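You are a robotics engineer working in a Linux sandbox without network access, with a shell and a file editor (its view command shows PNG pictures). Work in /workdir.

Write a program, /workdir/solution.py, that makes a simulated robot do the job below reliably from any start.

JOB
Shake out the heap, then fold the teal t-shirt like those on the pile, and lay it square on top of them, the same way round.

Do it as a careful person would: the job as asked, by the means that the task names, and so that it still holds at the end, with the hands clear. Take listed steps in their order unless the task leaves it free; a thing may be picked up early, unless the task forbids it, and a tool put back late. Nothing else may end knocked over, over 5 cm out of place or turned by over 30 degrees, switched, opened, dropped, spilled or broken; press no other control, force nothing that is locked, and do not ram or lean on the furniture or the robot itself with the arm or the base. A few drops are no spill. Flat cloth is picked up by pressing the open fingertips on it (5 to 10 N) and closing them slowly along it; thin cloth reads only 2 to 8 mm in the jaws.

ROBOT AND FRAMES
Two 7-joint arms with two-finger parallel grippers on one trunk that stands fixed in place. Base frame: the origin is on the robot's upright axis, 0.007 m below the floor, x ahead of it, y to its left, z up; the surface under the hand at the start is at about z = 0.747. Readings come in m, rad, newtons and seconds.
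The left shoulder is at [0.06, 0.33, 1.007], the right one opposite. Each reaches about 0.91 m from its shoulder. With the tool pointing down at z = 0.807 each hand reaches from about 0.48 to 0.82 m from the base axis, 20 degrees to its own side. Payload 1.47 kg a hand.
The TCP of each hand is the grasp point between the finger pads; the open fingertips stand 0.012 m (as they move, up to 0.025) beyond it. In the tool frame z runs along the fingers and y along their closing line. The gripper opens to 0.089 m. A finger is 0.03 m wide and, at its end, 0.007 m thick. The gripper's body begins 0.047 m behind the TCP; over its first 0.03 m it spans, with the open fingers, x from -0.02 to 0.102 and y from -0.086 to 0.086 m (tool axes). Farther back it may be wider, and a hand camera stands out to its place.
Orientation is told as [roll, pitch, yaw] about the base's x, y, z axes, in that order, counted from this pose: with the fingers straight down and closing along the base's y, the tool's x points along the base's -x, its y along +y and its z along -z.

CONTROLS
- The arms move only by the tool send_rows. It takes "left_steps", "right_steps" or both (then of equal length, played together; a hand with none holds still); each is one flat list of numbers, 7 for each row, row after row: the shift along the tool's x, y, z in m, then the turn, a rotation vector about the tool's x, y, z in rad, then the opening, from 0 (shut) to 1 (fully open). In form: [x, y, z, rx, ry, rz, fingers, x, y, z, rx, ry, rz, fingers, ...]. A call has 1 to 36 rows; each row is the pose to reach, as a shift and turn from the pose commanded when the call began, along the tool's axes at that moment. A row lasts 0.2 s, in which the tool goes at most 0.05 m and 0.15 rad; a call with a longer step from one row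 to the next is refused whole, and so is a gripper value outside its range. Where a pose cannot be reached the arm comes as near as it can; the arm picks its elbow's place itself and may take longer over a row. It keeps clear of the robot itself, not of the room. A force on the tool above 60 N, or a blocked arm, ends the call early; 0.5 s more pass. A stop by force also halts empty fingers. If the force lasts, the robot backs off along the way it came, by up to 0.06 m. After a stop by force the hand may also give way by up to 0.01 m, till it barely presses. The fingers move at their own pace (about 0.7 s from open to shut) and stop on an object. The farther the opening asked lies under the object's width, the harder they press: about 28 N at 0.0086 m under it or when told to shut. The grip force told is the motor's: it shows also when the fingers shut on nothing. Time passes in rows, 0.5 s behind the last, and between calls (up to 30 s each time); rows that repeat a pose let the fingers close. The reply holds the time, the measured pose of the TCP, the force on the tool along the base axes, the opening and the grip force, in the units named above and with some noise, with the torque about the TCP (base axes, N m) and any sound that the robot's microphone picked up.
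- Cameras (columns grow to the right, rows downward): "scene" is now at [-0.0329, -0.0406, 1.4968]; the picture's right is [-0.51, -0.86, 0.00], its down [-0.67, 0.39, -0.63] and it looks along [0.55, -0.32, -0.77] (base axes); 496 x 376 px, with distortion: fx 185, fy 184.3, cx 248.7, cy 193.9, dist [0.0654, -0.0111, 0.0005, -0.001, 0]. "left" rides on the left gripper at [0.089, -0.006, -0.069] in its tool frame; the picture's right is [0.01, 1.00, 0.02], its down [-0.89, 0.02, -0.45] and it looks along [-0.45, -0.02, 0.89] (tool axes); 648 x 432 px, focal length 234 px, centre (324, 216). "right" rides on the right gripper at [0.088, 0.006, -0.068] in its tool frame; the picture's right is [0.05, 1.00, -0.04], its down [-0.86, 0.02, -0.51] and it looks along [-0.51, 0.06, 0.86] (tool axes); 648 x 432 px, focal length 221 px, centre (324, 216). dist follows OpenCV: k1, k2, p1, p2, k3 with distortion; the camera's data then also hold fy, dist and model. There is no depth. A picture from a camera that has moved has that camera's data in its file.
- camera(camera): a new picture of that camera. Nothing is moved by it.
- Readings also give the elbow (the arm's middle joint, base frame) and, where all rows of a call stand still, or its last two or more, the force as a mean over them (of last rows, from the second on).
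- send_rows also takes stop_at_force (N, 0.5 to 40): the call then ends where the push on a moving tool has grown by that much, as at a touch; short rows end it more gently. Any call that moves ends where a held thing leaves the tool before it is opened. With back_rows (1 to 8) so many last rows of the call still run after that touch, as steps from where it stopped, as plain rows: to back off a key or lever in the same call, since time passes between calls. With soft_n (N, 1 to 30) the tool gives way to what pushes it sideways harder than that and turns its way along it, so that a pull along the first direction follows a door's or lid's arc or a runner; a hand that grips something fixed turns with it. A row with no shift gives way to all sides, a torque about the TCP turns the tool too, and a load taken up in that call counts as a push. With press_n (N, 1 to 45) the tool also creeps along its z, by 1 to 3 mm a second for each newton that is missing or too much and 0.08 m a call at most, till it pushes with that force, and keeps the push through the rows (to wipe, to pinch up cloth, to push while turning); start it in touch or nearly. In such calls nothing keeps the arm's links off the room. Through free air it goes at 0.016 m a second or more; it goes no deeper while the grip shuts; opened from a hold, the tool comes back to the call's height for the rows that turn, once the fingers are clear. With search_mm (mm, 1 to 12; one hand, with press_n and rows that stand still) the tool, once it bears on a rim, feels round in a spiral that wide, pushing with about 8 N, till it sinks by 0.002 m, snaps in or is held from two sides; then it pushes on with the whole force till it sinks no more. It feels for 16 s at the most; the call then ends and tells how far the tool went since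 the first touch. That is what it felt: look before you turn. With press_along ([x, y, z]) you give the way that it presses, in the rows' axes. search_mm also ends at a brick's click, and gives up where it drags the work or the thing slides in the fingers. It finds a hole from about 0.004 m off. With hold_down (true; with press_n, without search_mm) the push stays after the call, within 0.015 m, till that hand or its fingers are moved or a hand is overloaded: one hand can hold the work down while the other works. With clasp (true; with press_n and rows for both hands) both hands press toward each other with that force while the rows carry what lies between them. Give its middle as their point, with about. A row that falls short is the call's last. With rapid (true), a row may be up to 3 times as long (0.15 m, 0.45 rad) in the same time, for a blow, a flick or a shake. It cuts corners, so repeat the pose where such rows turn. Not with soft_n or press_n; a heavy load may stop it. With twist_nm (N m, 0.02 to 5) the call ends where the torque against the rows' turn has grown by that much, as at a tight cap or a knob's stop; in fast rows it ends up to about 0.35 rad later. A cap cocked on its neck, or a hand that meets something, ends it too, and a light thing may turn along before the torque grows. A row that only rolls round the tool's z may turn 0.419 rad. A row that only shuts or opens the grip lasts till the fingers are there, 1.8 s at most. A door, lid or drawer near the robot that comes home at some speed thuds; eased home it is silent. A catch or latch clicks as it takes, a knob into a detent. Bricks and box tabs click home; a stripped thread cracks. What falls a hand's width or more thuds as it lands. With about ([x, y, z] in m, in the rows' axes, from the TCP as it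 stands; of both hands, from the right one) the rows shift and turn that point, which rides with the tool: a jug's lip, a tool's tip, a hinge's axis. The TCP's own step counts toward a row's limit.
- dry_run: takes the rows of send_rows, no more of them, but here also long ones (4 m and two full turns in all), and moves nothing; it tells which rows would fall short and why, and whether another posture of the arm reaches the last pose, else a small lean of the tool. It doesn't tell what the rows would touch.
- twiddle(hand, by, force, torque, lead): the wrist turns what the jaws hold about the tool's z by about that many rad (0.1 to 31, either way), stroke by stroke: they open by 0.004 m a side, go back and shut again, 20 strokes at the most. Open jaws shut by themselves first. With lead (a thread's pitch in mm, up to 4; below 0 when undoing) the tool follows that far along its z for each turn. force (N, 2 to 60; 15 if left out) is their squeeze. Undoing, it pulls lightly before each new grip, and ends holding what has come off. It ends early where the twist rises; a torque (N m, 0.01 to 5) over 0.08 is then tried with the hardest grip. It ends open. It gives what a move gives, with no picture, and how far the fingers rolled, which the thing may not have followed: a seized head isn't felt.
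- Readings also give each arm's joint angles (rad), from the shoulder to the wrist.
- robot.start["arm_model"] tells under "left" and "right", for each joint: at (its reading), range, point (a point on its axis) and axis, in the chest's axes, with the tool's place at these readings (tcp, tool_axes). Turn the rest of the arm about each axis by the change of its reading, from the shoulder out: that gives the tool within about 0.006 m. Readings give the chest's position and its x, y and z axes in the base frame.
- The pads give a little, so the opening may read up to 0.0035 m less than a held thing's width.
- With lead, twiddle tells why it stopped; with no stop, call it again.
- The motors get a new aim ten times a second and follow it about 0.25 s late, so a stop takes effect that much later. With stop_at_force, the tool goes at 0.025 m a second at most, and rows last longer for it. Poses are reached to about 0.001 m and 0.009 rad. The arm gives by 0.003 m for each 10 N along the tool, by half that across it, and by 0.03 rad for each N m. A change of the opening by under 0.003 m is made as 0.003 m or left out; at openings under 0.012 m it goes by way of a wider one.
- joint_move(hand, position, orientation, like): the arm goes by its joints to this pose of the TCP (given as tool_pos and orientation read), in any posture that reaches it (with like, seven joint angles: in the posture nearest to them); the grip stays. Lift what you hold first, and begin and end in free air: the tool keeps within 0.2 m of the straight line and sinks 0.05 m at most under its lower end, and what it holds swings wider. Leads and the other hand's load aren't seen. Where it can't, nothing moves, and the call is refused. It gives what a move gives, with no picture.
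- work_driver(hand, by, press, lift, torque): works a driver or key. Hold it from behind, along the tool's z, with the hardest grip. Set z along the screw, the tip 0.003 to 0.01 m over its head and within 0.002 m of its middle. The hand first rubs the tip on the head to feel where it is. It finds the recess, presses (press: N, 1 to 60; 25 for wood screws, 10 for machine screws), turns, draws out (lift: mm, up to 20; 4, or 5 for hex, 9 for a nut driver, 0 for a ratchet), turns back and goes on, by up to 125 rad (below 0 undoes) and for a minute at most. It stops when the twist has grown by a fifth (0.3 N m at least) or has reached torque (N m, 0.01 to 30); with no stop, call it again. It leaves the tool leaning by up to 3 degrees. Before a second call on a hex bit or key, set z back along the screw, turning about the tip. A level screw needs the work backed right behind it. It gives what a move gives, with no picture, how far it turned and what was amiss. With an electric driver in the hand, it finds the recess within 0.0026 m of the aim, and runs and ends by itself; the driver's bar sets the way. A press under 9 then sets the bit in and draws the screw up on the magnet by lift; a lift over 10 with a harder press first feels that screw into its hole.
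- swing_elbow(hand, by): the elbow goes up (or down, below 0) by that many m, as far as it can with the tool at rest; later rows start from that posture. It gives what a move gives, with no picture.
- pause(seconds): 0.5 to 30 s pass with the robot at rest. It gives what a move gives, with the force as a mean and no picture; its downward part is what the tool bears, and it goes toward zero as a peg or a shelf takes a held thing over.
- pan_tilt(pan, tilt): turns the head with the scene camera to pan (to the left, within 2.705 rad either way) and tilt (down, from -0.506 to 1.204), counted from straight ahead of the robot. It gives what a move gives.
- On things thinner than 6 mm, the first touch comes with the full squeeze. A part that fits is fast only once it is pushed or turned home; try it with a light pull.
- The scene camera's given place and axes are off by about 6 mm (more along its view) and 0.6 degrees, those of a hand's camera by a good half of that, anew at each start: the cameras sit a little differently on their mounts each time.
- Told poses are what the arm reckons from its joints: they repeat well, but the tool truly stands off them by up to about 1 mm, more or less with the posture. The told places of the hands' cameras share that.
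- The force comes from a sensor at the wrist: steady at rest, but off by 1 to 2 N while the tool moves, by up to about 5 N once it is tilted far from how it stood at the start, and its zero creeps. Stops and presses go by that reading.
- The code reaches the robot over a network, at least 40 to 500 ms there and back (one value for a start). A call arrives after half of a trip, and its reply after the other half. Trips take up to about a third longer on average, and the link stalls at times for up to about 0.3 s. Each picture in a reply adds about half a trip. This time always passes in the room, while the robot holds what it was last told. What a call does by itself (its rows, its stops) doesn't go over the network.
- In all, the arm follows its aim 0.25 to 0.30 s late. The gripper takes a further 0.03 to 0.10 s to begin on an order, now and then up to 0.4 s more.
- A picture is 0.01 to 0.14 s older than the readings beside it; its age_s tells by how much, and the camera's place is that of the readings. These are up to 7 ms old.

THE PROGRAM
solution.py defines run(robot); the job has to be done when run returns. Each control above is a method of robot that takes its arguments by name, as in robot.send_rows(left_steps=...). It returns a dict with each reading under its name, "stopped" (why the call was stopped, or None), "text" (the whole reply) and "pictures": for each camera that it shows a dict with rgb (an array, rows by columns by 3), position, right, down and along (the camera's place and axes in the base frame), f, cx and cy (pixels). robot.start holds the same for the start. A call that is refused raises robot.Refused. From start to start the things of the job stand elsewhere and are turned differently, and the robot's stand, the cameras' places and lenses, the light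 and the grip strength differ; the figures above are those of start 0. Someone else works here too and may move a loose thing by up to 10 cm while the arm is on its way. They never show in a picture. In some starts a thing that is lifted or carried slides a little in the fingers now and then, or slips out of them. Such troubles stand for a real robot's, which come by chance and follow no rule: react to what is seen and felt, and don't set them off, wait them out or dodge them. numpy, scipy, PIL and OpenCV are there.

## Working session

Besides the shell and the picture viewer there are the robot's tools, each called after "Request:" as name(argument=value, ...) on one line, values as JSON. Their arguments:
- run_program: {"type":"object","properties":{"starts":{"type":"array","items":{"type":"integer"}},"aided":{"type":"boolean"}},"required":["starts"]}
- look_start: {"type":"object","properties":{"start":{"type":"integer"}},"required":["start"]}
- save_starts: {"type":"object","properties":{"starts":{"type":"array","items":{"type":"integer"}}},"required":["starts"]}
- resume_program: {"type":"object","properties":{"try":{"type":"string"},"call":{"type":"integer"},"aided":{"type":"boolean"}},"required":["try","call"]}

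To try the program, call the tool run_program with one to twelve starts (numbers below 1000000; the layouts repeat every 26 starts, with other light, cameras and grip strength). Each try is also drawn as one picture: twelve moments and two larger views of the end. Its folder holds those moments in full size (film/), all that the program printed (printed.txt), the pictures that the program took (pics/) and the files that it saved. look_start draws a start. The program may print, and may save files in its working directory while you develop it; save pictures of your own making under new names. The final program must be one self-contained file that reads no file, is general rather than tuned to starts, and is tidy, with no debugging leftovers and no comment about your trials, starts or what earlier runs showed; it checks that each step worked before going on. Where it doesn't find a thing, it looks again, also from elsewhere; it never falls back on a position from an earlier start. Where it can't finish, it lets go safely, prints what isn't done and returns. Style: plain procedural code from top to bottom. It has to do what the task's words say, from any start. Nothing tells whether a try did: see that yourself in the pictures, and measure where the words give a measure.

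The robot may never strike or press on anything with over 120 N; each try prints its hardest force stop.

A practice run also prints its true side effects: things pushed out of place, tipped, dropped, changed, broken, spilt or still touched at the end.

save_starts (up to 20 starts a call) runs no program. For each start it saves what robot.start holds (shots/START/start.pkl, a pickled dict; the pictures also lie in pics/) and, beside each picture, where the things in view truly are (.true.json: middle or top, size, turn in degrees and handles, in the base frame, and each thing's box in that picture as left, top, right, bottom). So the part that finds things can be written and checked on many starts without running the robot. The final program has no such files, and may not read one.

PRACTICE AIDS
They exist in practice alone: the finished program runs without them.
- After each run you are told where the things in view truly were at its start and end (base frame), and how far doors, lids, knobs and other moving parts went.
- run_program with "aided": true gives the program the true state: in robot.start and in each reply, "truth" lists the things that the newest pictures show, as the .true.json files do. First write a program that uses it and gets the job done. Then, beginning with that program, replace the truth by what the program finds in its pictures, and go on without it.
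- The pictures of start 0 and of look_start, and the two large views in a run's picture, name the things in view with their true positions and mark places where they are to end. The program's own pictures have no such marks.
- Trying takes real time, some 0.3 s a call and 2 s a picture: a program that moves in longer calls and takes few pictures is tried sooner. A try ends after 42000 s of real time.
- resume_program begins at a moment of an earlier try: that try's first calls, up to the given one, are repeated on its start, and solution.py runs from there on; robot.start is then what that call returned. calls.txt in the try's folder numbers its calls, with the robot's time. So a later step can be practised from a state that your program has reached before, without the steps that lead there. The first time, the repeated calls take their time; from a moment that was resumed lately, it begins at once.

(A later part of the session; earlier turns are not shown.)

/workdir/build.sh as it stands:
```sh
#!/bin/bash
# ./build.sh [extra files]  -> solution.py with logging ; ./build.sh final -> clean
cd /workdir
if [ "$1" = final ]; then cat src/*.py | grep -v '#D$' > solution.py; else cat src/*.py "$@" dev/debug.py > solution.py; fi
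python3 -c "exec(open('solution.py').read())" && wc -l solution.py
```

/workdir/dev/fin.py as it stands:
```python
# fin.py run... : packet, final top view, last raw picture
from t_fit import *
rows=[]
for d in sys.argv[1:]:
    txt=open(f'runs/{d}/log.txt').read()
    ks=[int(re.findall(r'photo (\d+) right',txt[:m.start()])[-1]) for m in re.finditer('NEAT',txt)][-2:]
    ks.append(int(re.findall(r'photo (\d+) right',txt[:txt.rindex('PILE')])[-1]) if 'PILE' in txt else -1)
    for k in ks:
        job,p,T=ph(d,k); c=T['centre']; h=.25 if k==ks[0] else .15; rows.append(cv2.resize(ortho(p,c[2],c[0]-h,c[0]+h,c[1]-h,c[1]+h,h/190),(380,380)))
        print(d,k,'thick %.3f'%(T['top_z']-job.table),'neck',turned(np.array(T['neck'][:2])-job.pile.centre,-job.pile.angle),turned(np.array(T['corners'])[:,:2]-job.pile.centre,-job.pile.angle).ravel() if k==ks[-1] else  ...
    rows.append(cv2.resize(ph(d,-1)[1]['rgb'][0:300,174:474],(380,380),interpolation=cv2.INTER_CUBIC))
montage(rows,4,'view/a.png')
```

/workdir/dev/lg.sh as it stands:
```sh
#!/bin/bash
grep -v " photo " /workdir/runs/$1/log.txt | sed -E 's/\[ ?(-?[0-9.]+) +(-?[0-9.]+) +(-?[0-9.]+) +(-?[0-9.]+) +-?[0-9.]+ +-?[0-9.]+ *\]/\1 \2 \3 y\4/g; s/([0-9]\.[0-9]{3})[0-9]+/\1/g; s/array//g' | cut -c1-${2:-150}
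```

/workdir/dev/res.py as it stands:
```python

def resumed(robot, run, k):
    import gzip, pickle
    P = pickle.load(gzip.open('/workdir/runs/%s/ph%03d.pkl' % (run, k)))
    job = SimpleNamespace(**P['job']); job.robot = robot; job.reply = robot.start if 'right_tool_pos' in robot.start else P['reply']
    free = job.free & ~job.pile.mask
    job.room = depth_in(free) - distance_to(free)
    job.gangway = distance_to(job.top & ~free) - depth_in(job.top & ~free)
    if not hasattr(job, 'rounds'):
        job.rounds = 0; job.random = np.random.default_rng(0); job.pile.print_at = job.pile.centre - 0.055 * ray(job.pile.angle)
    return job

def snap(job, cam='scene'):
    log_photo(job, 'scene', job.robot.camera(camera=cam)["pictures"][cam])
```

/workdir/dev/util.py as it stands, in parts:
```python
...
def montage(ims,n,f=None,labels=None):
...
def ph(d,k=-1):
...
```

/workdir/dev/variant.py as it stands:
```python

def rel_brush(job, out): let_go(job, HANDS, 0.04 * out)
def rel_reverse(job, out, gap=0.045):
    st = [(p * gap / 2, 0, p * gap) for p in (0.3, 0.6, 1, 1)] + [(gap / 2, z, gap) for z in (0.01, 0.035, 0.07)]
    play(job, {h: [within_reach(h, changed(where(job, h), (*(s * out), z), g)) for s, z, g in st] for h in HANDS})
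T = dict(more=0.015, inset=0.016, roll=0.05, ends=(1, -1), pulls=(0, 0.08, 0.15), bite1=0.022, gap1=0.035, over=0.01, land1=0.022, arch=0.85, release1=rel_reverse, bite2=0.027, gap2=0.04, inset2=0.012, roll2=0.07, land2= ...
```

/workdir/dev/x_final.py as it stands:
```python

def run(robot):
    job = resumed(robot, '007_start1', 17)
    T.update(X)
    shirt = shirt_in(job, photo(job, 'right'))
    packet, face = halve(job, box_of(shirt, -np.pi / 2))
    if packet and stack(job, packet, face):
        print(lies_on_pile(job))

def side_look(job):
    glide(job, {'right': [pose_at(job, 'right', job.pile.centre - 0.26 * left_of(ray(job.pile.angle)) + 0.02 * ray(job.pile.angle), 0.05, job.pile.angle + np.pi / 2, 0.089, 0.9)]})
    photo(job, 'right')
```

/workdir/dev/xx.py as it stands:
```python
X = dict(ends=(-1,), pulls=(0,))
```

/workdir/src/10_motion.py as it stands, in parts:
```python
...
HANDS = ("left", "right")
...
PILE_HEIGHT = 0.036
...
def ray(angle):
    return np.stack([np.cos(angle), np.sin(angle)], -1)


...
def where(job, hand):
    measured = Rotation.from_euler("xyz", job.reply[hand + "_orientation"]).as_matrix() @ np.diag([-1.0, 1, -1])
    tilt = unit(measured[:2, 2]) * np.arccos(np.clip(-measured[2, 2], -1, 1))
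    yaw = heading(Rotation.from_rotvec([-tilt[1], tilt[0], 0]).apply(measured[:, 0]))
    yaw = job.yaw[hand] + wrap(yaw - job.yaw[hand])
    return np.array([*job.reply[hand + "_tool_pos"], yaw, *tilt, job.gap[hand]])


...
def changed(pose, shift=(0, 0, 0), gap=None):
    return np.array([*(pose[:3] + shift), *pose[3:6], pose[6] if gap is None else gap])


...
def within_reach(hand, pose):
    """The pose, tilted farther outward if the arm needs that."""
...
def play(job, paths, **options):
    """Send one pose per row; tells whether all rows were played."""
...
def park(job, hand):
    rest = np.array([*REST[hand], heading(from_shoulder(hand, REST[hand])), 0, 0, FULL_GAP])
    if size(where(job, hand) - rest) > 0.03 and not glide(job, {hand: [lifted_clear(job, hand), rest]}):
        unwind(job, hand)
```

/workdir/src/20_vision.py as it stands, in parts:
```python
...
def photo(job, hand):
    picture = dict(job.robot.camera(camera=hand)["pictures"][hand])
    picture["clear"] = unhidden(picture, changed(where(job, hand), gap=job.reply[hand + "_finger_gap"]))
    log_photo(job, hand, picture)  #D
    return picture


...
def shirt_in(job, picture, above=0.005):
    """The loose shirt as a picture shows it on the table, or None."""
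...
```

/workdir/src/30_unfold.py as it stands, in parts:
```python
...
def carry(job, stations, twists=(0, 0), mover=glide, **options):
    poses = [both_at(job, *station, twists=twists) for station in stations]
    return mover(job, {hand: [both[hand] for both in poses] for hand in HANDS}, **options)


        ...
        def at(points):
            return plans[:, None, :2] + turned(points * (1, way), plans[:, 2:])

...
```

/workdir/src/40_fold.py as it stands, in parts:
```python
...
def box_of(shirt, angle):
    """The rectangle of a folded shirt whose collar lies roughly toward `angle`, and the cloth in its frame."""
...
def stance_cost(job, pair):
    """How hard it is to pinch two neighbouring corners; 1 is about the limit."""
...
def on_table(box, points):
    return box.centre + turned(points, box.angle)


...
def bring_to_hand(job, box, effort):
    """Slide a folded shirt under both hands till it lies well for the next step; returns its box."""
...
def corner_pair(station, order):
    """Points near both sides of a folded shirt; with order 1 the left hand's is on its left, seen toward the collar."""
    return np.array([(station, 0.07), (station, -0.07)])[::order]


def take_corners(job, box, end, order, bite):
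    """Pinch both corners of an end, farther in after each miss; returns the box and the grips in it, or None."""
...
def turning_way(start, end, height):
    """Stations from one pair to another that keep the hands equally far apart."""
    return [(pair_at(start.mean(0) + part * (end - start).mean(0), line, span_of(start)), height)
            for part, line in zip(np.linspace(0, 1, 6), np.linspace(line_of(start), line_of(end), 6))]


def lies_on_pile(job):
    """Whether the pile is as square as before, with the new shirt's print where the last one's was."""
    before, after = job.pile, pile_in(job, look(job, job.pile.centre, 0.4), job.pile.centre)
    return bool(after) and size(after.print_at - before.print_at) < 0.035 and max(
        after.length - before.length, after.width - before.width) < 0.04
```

```bash
cd /workdir; dev/lg.sh 015_start1 200 | grep -o "g[0-9.]*:[0-9]*.*" | cut -c1-60| tr '\n' ' '; cat > dev/raw.py <<'E'
from util import *
d=sys.argv[1]; a,b,n=map(int,sys.argv[2:5])
montage([cv2.resize(ph(d,k)[1]['rgb'][130:330,210:430],None,fx=1.4,fy=1.4,interpolation=cv2.INTER_CUBIC) for k in range(a,b+1)],n,'view/a.png',list(range(a,b+1)))
E
python3 dev/raw.py 015_start1 2 21 5
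```

```text
g46.8:0   g17.6:0 {'press_n': 7}  g6.8:0 {'press_n': 7}  g6.8:0   g6.8:0   g49.7:0   g49.7:0   g46.8:0   g17.6:1 {'press_n': 7}  g4.7:8 {'press_n': 7}  g4.3:7   g4.3:7   g50.0:0   g50.0:0   g47.2:0   g17.3:0 {'press_n': 7}  g5.8:3 {'press_n': 7}  g5.0:3   g5.0:3   g50.0:0   g50.0:0   g46.8:0   g20.2:0 {'press_n': 7}  g4.0:8 {'press_n': 7}  g4.0:8   g4.0:7   g50.4:0   g50.4:0   g86.4:0   
```

View /workdir/view/a.png

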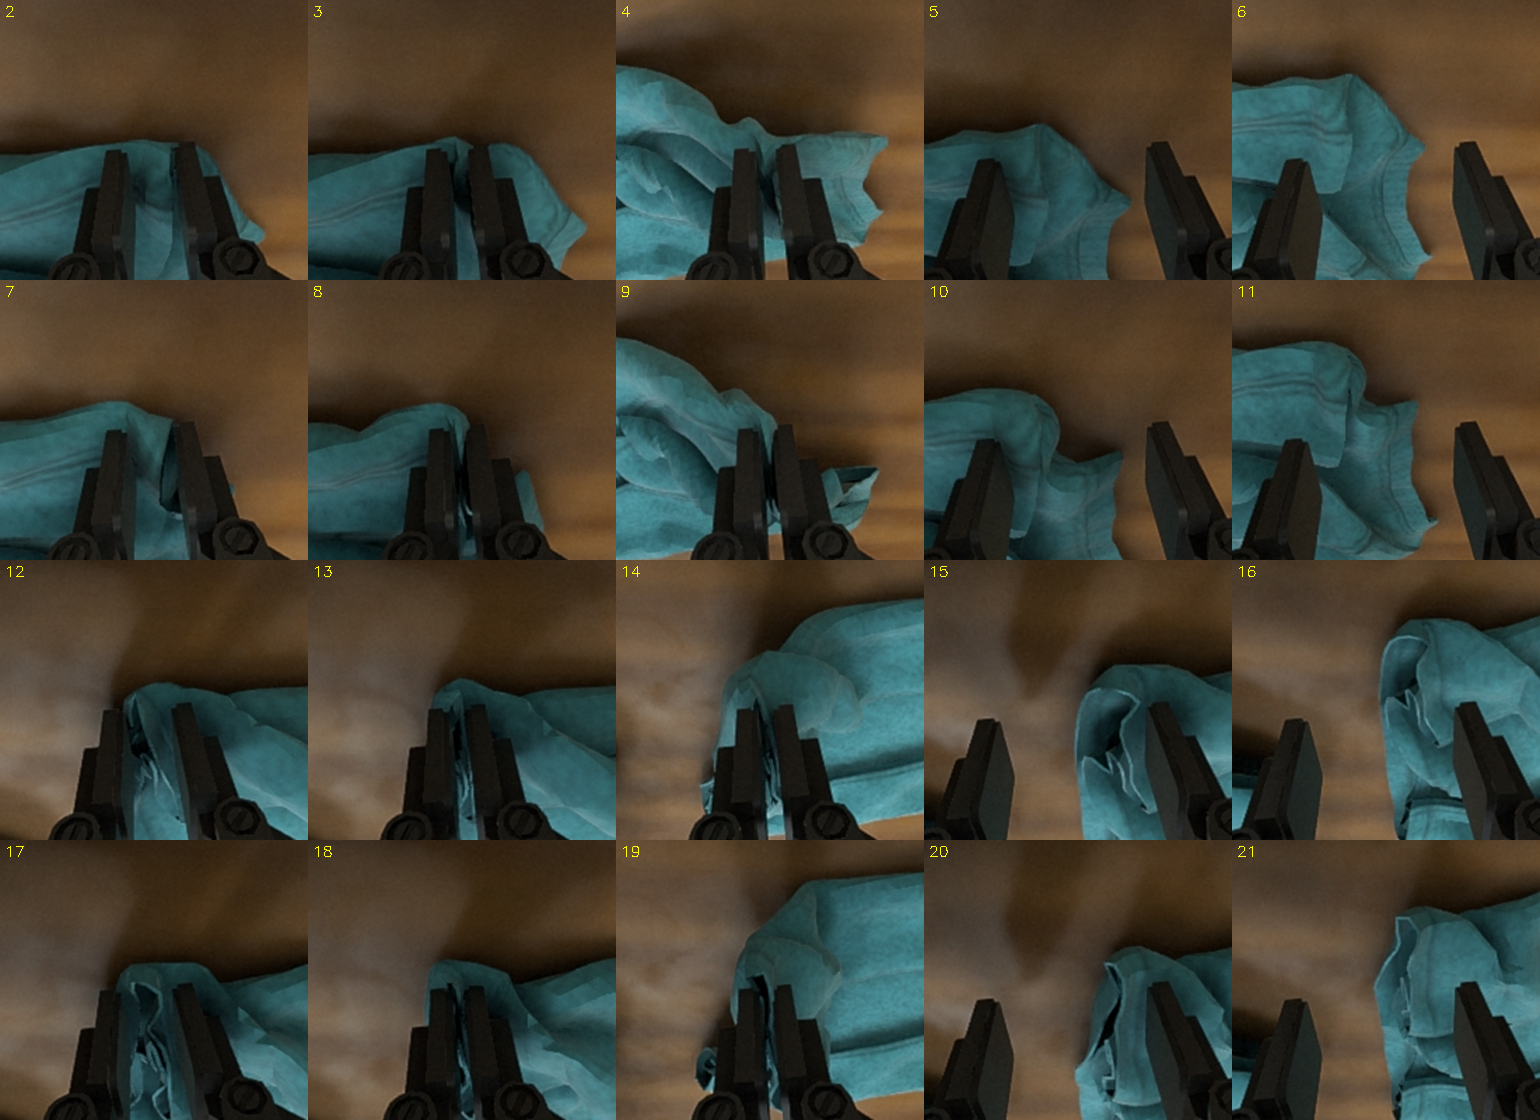

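```bash
cd /workdir && cat >> dev/variant.py <<'E'
def rel_long(job, out, gap=0.03, far=0.065):
    st = [(0.008, 0, 0.016), (0.015, 0, gap), (0.015, 0, gap)] + [(s, 0, gap) for s in np.linspace(0.015, far, 5)[1:]] + [(far + 0.005, z, gap) for z in (0.01, 0.035, 0.07)]
    play(job, {h: [within_reach(h, changed(where(job, h), (*(s * out), z), g)) for s, z, g in st] for h in HANDS})
E
echo "X = dict(ends=(-1,), pulls=(0,), bite1=0.032, bite2=0.035, inset=0.02, land1=0.014, land2=0.016, release1=rel_long, release2=rel_long, arch=0.92, roll=0.07)" > dev/xx.py; ./build.sh dev/variant.py dev/res.py dev/x_final.py dev/xx.py
```

```text
1339 solution.py
```

Request:
resume_program(try="007_start1", call=92, aided=true)

```text
start 1: the program ran to its end; ended at 367 s after 23 calls; force stops 0; side effects: none; picture: runs/016_start1/film.png
truly, at the start (base frame, m): teal t-shirt middle [0.458, -0.329, 0.783], its own corners (two of the hem, then the upper outer ends) [[0.451, -0.254, 0.749], [0.445, -0.296, 0.749], [0.455, -0.374, 0.749], [0.514, -0.23, 0.749]], the middle of its top edge [0.512, -0.347, 0.749], 20% lying open; folded teal t-shirt middle [0.511, 0.082, 0.778]; folded teal t-shirt middle [0.509, 0.09, 0.758]
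truly, at the end (base frame, m): teal t-shirt middle [0.534, 0.05, 0.799], its own corners (two of the hem, then the upper outer ends) [[0.51, 0.189, 0.807], [0.634, 0.115, 0.797], [0.505, 0.067, 0.829], [0.506, 0.051, 0.798]], the middle of its top edge [0.58, 0.043, 0.811], 30% lying open; folded teal t-shirt middle [0.511, 0.082, 0.776]; folded teal t-shirt middle [0.509, 0.09, 0.757]
False
```

```bash
cd /workdir && echo "X = dict(ends=(1,), pulls=(0.08,), bite1=0.03, bite2=0.035, inset=0.016, over=0.0, land1=0.014, land2=0.016, release1=rel_long, release2=rel_long, arch=0.92, roll=0.07)" > dev/xx.py; ./build.sh dev/variant.py dev/res.py dev/x_final.py dev/xx.py
```

```text
1339 solution.py
```

Request:
resume_program(try="007_start1", call=92, aided=true)

```text
start 1: the program ran to its end; ended at 370 s after 23 calls; force stops 0; side effects: none; picture: runs/017_start1/film.png
truly, at the start (base frame, m): teal t-shirt middle [0.458, -0.329, 0.783], its own corners (two of the hem, then the upper outer ends) [[0.451, -0.254, 0.749], [0.445, -0.296, 0.749], [0.455, -0.374, 0.749], [0.514, -0.23, 0.749]], the middle of its top edge [0.512, -0.347, 0.749], 20% lying open; folded teal t-shirt middle [0.511, 0.082, 0.778]; folded teal t-shirt middle [0.509, 0.09, 0.758]
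truly, at the end (base frame, m): teal t-shirt middle [0.499, -0.013, 0.78], its own corners (two of the hem, then the upper outer ends) [[0.581, -0.108, 0.766], [0.533, -0.173, 0.76], [0.536, 0.03, 0.791], [0.333, 0.064, 0.749]], the middle of its top edge [0.526, 0.167, 0.791], 45% lying open; folded teal t-shirt middle [0.511, 0.082, 0.777]; folded teal t-shirt middle [0.509, 0.09, 0.757]
False
```

```bash
cd /workdir; for r in 016 017; do dev/lg.sh ${r}_start1 200 | grep -E "NEAT|PILE|press_n': 7|!!|HALVE|Error"; done; python3 dev/fin.py 016_start1 017_start1
```

```text
[7 319/87] NEAT? [0.14  0.192 0.477 0.36 ] 0.431 0.183
[9 327/125]  mv l 0.666 -0.117 0.78 y-1.386 F[0.2, 1.3, 4.1] g3.2:9 r 0.692 -0.244 0.778 y-1.388 F[1.5, 1.1, 6.2] g2.2:6 {'press_n': 7} 
[9 327/125] HALVE -1 -1 0 [ 0.664 -0.116  0.689 -0.249] [ 0.299 -0.221  0.351 -0.346]
[14 342/213] NEAT? [0.021 1.124 0.163 0.53 ] 0.220 0.201
[16 351/269]  mv l 0.307 -0.217 0.783 y-1.263 F[-2.0, 0.9, 6.8] g4.7:22 r 0.353 -0.35 0.779 y-1.261 F[-2.3, 0.3, 7.6] g7.9:16 {'press_n': 7} 
[7 319/92] NEAT? [0.096 0.17  0.648 0.315] 0.429 0.182
[9 327/132]  mv l 0.315 -0.225 0.778 y-1.211 F[-1.9, -0.2, 6.2] g6.1:3 r 0.363 -0.349 0.777 y-1.217 F[-2.0, -0.2, 7.1] g7.6:3 {'press_n': 7} 
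[9 327/132] HALVE 1 -1 0.08 [ 0.314 -0.219  0.363 -0.352] [ 0.669 -0.116  0.701 -0.255]
[14 343/247] NEAT? [0.432 0.556 0.445 0.797] 0.229 0.190
[16 351/297]  mv l 0.651 -0.142 0.783 y-1.174 F[0.9, 1.3, 6.0] g3.2:11 r 0.699 -0.258 0.778 y-1.181 F[1.2, 0.8, 5.8] g4.0:7 {'press_n': 7} 
[23 370/456] PILE [ 0.527 -0.005] -1.233 0.405 0.254 print [0.489 0.023]
016_start1 2 thick 0.038 neck [-0.415 -0.015] 
016_start1 3 thick 0.042 neck [-0.411 -0.006] 
016_start1 -1 thick 0.098 neck [ 0.004 -0.077] [-0.127  0.008 -0.038 -0.133  0.115 -0.097  0.101  0.102]
017_start1 2 thick 0.037 neck [-0.415 -0.022] 
017_start1 3 thick 0.046 neck [-0.103 -0.277] 
017_start1 5 thick 0.071 neck [0.077 0.037] [-0.116  0.139 -0.239 -0.211 -0.09  -0.158  0.078  0.07 ]
```

View /workdir/view/a.png

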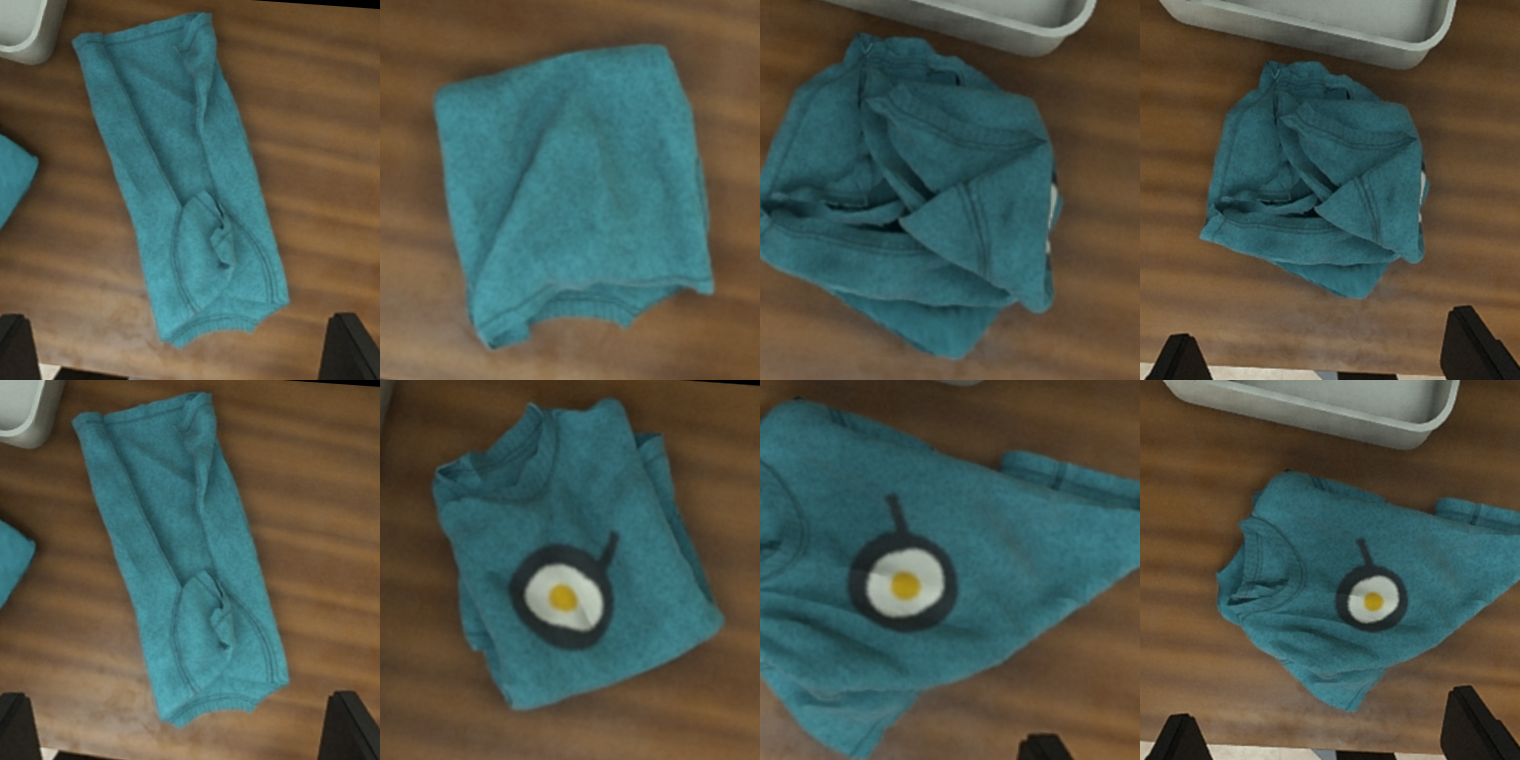

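```bash
cd /workdir && cat > dev/x.py <<'E'

def direct(job, strip):
    order = -1
    strip = bring_to_hand(job, strip, lambda at: stance_cost(job, at(corner_pair(0.19, order))))
    strip, grips, bite = take_corners(job, strip, 1, order, T['bite1'])
    along, hang = ray(strip.angle), strip.length / 2 + grips[:, 0].mean()
    taken = on_table(strip, grips)
    grips = (grips - (grips[:, 0].mean(), 0)) * (1, -1.04)
    def over_pile(x, height):
        return on_table(job.pile, grips + (x, 0)), PILE_HEIGHT + height
    far = job.pile.length / 2 - 0.01
    carry(job, [(taken - 0.1 * hang * along, 0.35 * hang), (taken - 0.4 * hang * along, 0.75 * hang), *turning_way(taken - 0.7 * hang * along, *over_pile(far, hang + 0.04))]); snap(job)
    carry(job, [over_pile(far, hang + 0.015), over_pile(far - 0.09, hang - 0.04), over_pile(far - 0.24, hang - 0.19)], step=0.03); snap(job); photo(job, 'right')
    crease = -job.pile.length / 2; r = hang - (far - crease)
    carry(job, [over_pile(crease - r * np.cos(p), 0.016 + 0.92 * r * np.sin(p)) for p in np.linspace(np.pi / 2, np.pi, 5)], step=0.03); snap(job)
    T['release2'](job, ray(job.pile.angle)); park(job, 'left')

def run(robot):
    job = resumed(robot, '007_start1', 17)
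    T.update(X)
    direct(job, box_of(shirt_in(job, photo(job, 'right')), -np.pi / 2))
    print(lies_on_pile(job)); snap(job)
E
echo "X = dict(bite1=0.024, inset=0.014, release2=rel_long, roll=0.07)" > dev/xx.py; ./build.sh dev/variant.py dev/res.py dev/x.py dev/xx.py; cp dev/x.py dev/x_direct.py
```

```text
1349 solution.py
```

Request:
resume_program(try="007_start1", call=92, aided=true)

```text
start 1: the program ran to its end; ended at 353 s after 21 calls; force stops 0; side effects: none; picture: runs/018_start1/film.png
truly, at the start (base frame, m): teal t-shirt middle [0.458, -0.329, 0.783], its own corners (two of the hem, then the upper outer ends) [[0.451, -0.254, 0.749], [0.445, -0.296, 0.749], [0.455, -0.374, 0.749], [0.514, -0.23, 0.749]], the middle of its top edge [0.512, -0.347, 0.749], 20% lying open; folded teal t-shirt middle [0.511, 0.082, 0.778]; folded teal t-shirt middle [0.509, 0.09, 0.758]
truly, at the end (base frame, m): teal t-shirt middle [0.521, 0.085, 0.798], its own corners (two of the hem, then the upper outer ends) [[0.524, 0.212, 0.782], [0.61, 0.13, 0.788], [0.524, 0.154, 0.799], [0.402, 0.121, 0.773]], the middle of its top edge [0.556, 0.194, 0.791], 30% lying open; folded teal t-shirt middle [0.511, 0.082, 0.776]; folded teal t-shirt middle [0.509, 0.09, 0.757]; white basket middle [0.793, 0.06, 0.778], turned -106.0 degrees
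False
```

```bash
cd /workdir; for r in 018; do dev/lg.sh ${r}_start1 200 | tail -n +8; done; python3 dev/seq.py 1.4 4 0.27 018_start1:2:9
```

```text
[8 324/97]  mv l 0.293 -0.231 0.785 y-1.223 F[-0.7, 0.8, 0.5] g38.5:0 r 0.341 -0.362 0.783 y-1.223 F[-0.5, 0.3, -0.2] g39.2:0  
[9 327/131]  mv l 0.312 -0.229 0.779 y-1.225 F[-2.3, 0.5, 6.9] g5.0:2 r 0.361 -0.356 0.777 y-1.225 F[-1.9, -0.4, 6.5] g7.2:6 {'press_n': 7} 
[10 334/211]  mv l 0.508 0.209 1.245 y-0.65 F[-0.1, 0.2, 0.6] g2.2:22 r 0.615 0.109 1.24 y-0.647 F[-1.1, 0.9, -0.3] g6.5:4  
[12 339/290]  mv l 0.372 0.011 1.017 y-0.648 F[-0.3, 0.7, 1.0] g2.2:22 r 0.488 -0.077 1.015 y-0.654 F[-0.1, 0.5, -0.1] g6.1:4  
[15 344/379]  mv l 0.5 0.201 0.827 y-0.649 F[-0.2, 0.6, 1.6] g2.2:22 r 0.617 0.112 0.826 y-0.649 F[-0.3, 1.0, 0.5] g6.1:3  
[17 347/410]  mv l 0.539 0.259 0.897 y-0.649 F[-0.1, 0.3, 0.7] g29.5:0 r 0.654 0.17 0.895 y-0.643 F[-0.2, 0.1, 0.0] g30.2:0  
[18 350/413]  mv l 0.399 0.251 1.12 y-0.229 F[0.1, 0.3, 0.1] g88.9:0  
[19 352/415]  mv r 0.452 0.086 1.053 y0. F[-0.3, 0.3, 0.0] g88.9:0  
[20 352/415] PILE [0.523 0.093] 0.956 0.241 0.222 print [0.503 0.065]
```

View /workdir/view/a.png

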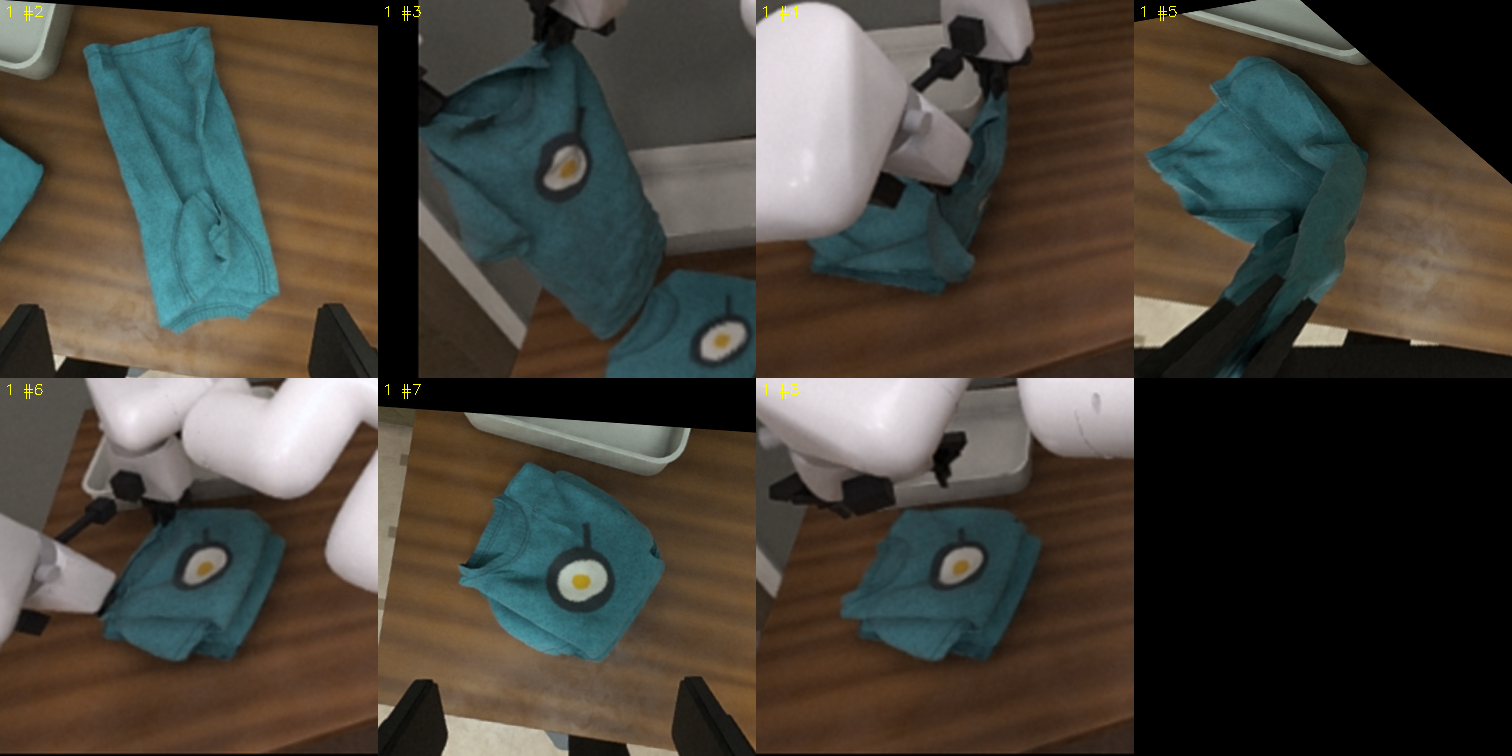

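```bash
cd /workdir; cat build.sh; wc -l src/*.py dev/*.py; cat src/00* src/10_motion.py 2>/dev/null
```

```text
#!/bin/bash
# ./build.sh [extra files]  -> solution.py with logging ; ./build.sh final -> clean
cd /workdir
if [ "$1" = final ]; then cat src/*.py | grep -v '#D$' > solution.py; else cat src/*.py "$@" dev/debug.py > solution.py; fi
python3 -c "exec(open('solution.py').read())" && wc -l solution.py
  196 src/10_motion.py
  347 src/20_vision.py
   69 src/25_fit.py
  383 src/30_unfold.py
  235 src/40_fold.py
   23 src/90_run.py
   12 dev/a.py
   21 dev/data.py
   50 dev/debug.py
   20 dev/e1.py
   67 dev/e2.py
   15 dev/e3.py
   56 dev/e4.py
   65 dev/e5.py
   90 dev/e6.py
   14 dev/ed.py
   12 dev/fin.py
   64 dev/lib0.py
    8 dev/pinches.py
    3 dev/raw.py
   14 dev/res.py
   24 dev/seq.py
   17 dev/show.py
   19 dev/t_fit.py
   18 dev/t_hang.py
   38 dev/t_plan.py
   17 dev/t_survey.py
   39 dev/util.py
    9 dev/variant.py
   22 dev/x.py
   22 dev/x_direct.py
   12 dev/x_final.py
    1 dev/xx.py
 2002 total
"""Shake out a heaped t-shirt, fold it like those on the pile and lay it on top of them."""
from types import SimpleNamespace

import cv2
import numpy as np
from scipy import ndimage, optimize
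from scipy.spatial.transform import Rotation

HANDS = ("left", "right")
SHOULDER = {"left": np.array([0.06, 0.33, 1.007]), "right": np.array([0.06, -0.33, 1.007])}
REST = {"left": np.array([0.40, 0.25, 1.12]), "right": np.array([0.42, -0.50, 1.15])}
WRIST_REACH, WRIST_OFFSET, HAND_LENGTH, FINGERTIP = 0.649, 0.076, 0.247, 0.025
FULL_GAP = 0.089
NOMINAL_TABLE = 0.747
PILE_HEIGHT = 0.036
ROUNDS = 26
FINGERS_DOWN = np.diag([1.0, -1.0, -1.0])
TILTS = np.dstack(np.meshgrid(*[np.linspace(-1.32, 1.32, 67)] * 2)).reshape(-1, 2)


class Unfinished(Exception):
    """The job cannot go on."""


# ---------------------------------------------------------------- geometry

def size(v):
    return np.linalg.norm(v, axis=-1)


def unit(v):
    return np.asarray(v, float) / max(size(v), 1e-9)


def heading(v):
    return np.arctan2(v[..., 1], v[..., 0])


def ray(angle):
    return np.stack([np.cos(angle), np.sin(angle)], -1)


def left_of(v):
    return v[..., ::-1] * (-1, 1)


def wrap(angle, period=2 * np.pi):
    return (angle + period / 2) % period - period / 2


def turned(points, angle):
    points = np.asarray(points)
    return points[..., :1] * ray(angle) + points[..., 1:] * left_of(ray(angle))


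def excess(value, scale):
    """A cost that is nothing up to 0, and 1 at `scale`."""
    return (np.maximum(value, 0) / scale) ** 2


def cheapest(cost, low, high):
    """The least cost and its parameters, found by sampling ever more closely round the best ones."""
    random = np.random.default_rng(0)
    plans = random.uniform(low, high, (8000, len(low)))
    for width in (0.08, 0.04, 0.02, 0.01):
        best = plans[np.argsort(cost(plans))[:20]]
        plans = np.clip(random.normal(np.repeat(best, 100, axis=0), width * np.subtract(high, low)), low, high)
    costs = cost(plans)
    return costs.min(), plans[np.argmin(costs)]


# ---------------------------------------------------------------- arm motion
# A pose is the TCP's x, y and z, the heading of the tool's x, the fingers' tilt toward x and y, and their gap.

def axes(pose):
    tilt = Rotation.from_rotvec([pose[5], -pose[4], 0])
    return (tilt * Rotation.from_euler("z", pose[3])).as_matrix() @ FINGERS_DOWN


def pointing(tilt):
    angle = size(tilt)[..., None]
    return np.concatenate([tilt * np.sinc(angle / np.pi), -np.cos(angle)], -1)


def where(job, hand):
    measured = Rotation.from_euler("xyz", job.reply[hand + "_orientation"]).as_matrix() @ np.diag([-1.0, 1, -1])
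    tilt = unit(measured[:2, 2]) * np.arccos(np.clip(-measured[2, 2], -1, 1))
    yaw = heading(Rotation.from_rotvec([-tilt[1], tilt[0], 0]).apply(measured[:, 0]))
    yaw = job.yaw[hand] + wrap(yaw - job.yaw[hand])
    return np.array([*job.reply[hand + "_tool_pos"], yaw, *tilt, job.gap[hand]])


def fingertips(pose):
    return pose[:3] + FINGERTIP * pointing(pose[4:6])


def changed(pose, shift=(0, 0, 0), gap=None):
    return np.array([*(pose[:3] + shift), *pose[3:6], pose[6] if gap is None else gap])


def from_shoulder(hand, points):
    return np.asarray(points)[..., :2] - SHOULDER[hand][:2]


def spare_reach(hand, tips, tilt):
    """How far the arm is from being stretched."""
    fingers = pointing(tilt)
    wrist = tips - (HAND_LENGTH + FINGERTIP) * fingers - SHOULDER[hand]
    axial = (wrist * fingers).sum(-1)
    radial = np.sqrt(np.maximum(size(wrist) ** 2 - axial ** 2, 0))
    return WRIST_REACH - np.hypot(axial, radial - WRIST_OFFSET)


def spare_on_table(job, hand, points, yaw, leans):
    """The most reach that a hand has to spare with both fingertips on the table."""
    tips = np.insert(points, 2, job.table, axis=-1)
    return np.max([spare_reach(hand, tips, lean * ray(yaw)) for lean in leans], axis=0)


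def pose_at(job, hand, point, height, yaw, gap=0.0, lean=0.0, roll=0.0):
    """The pose with the fingertips' lowest corner at a height over a point, tilted as wanted if the reach allows.

    Leaning keeps both fingertips equally high, and rolling does not.
    """
    tilts = TILTS + (lean, roll)
    corner = np.abs(np.sin(tilts)) @ (0.012, 0.006 + gap / 2)
    tips = np.column_stack([point + 0.011 * np.tanh(5 * tilts[:, :1]) * ray(yaw), job.table + height + corner])
    cost = TILTS ** 2 @ (1, 1 + 300 * gap) + 300 * np.maximum(0.015 - spare_reach(hand, tips, turned(tilts, yaw)), 0)
    cost += 300 * np.maximum(0.27 - size(from_shoulder(hand, tips - HAND_LENGTH * pointing(turned(tilts, yaw)))), 0)
    too_flat = (tilts[:, 0] < -0.3 - 5 * height) | (size(tilts) > 0.9 + 2 * height)
    best = np.argmin(cost + 1000 * too_flat)
    tilt = turned(tilts[best], yaw)
    return np.array([*(tips[best] - FINGERTIP * pointing(tilt)), yaw, *tilt, gap])


def within_reach(hand, pose):
    """The pose, tilted farther outward if the arm needs that."""
    pose = pose.copy()
    for _ in range(60):
        if spare_reach(hand, fingertips(pose), pose[4:6]) < 0.012:
            pose[4:6] += 0.01 * unit(from_shoulder(hand, pose))
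    return pose


def play(job, paths, **options):
    """Send one pose per row; tells whether all rows were played."""
    count = len(next(iter(paths.values())))
    for first in range(0, count, 36):
        steps = {}
        for hand, path in paths.items():
            here = where(job, hand)
            frame = axes(here)
            steps[hand + "_steps"] = [
                float(value) for pose in path[first:first + 36] for value in (
                    *(frame.T @ (pose[:3] - here[:3])),
                    *Rotation.from_matrix(frame.T @ axes(pose)).as_rotvec(),
                    np.clip(pose[6] / FULL_GAP, 0, 1))]
        job.reply = job.robot.send_rows(**steps, **options)
        cut = bool(job.reply["stopped"]) or "out of reach" in job.reply["text"]
        for hand, path in paths.items():
            rows = np.array(path[first:first + 36])
            last = np.argmin(size(rows[:, :3] - job.reply[hand + "_tool_pos"])) if cut else -1
            job.yaw[hand], job.gap[hand] = rows[last, 3], rows[last, 6]
        log_move(job, paths, options)  #D
        if cut:
            return False
    return True


def glide(job, routes, step=0.045, **options):
    """Move through waypoints, the hands in step with each other, starting and ending softly."""
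    routes = {hand: np.array([where(job, hand), *route]) for hand, route in routes.items()}
    legs = np.array([np.diff(route, axis=0) for route in routes.values()])
    rows = np.max([size(legs[..., :3]) / step, (np.abs(legs[..., 3]) + size(legs[..., 4:6])) / 0.14,
                   np.abs(legs[..., 6]) / 0.025], axis=(0, 1))
    marks = np.concatenate([[0], np.cumsum(np.maximum(np.ceil(rows), 1))])
    times = np.unique([0.4, *np.arange(1, marks[-1] + 1), marks[-1] - 0.4])
    paths = {hand: np.array([np.interp(times, marks, column) for column in route.T]).T
             for hand, route in routes.items()}
    return play(job, paths, **options)


def unwind(job, hand):
    """Bring an empty hand to its resting place, elbow up and wrist in the middle of its range."""
    outward = float(heading(from_shoulder(hand, REST[hand])))
    posture = [outward if hand == "right" else -outward, -0.4, 0, 2.0, 0, 1.5, 0]
    job.reply = job.robot.joint_move(hand=hand, position=REST[hand].tolist(),
                                     orientation=[0.0, 0.0, wrap(np.pi + outward)], like=posture)
    job.yaw[hand] = outward
    log_move(job, {hand: [where(job, hand)]}, {"joint": 1})  #D


def park(job, hand):
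    rest = np.array([*REST[hand], heading(from_shoulder(hand, REST[hand])), 0, 0, FULL_GAP])
    if size(where(job, hand) - rest) > 0.03 and not glide(job, {hand: [lifted_clear(job, hand), rest]}):
        unwind(job, hand)
```

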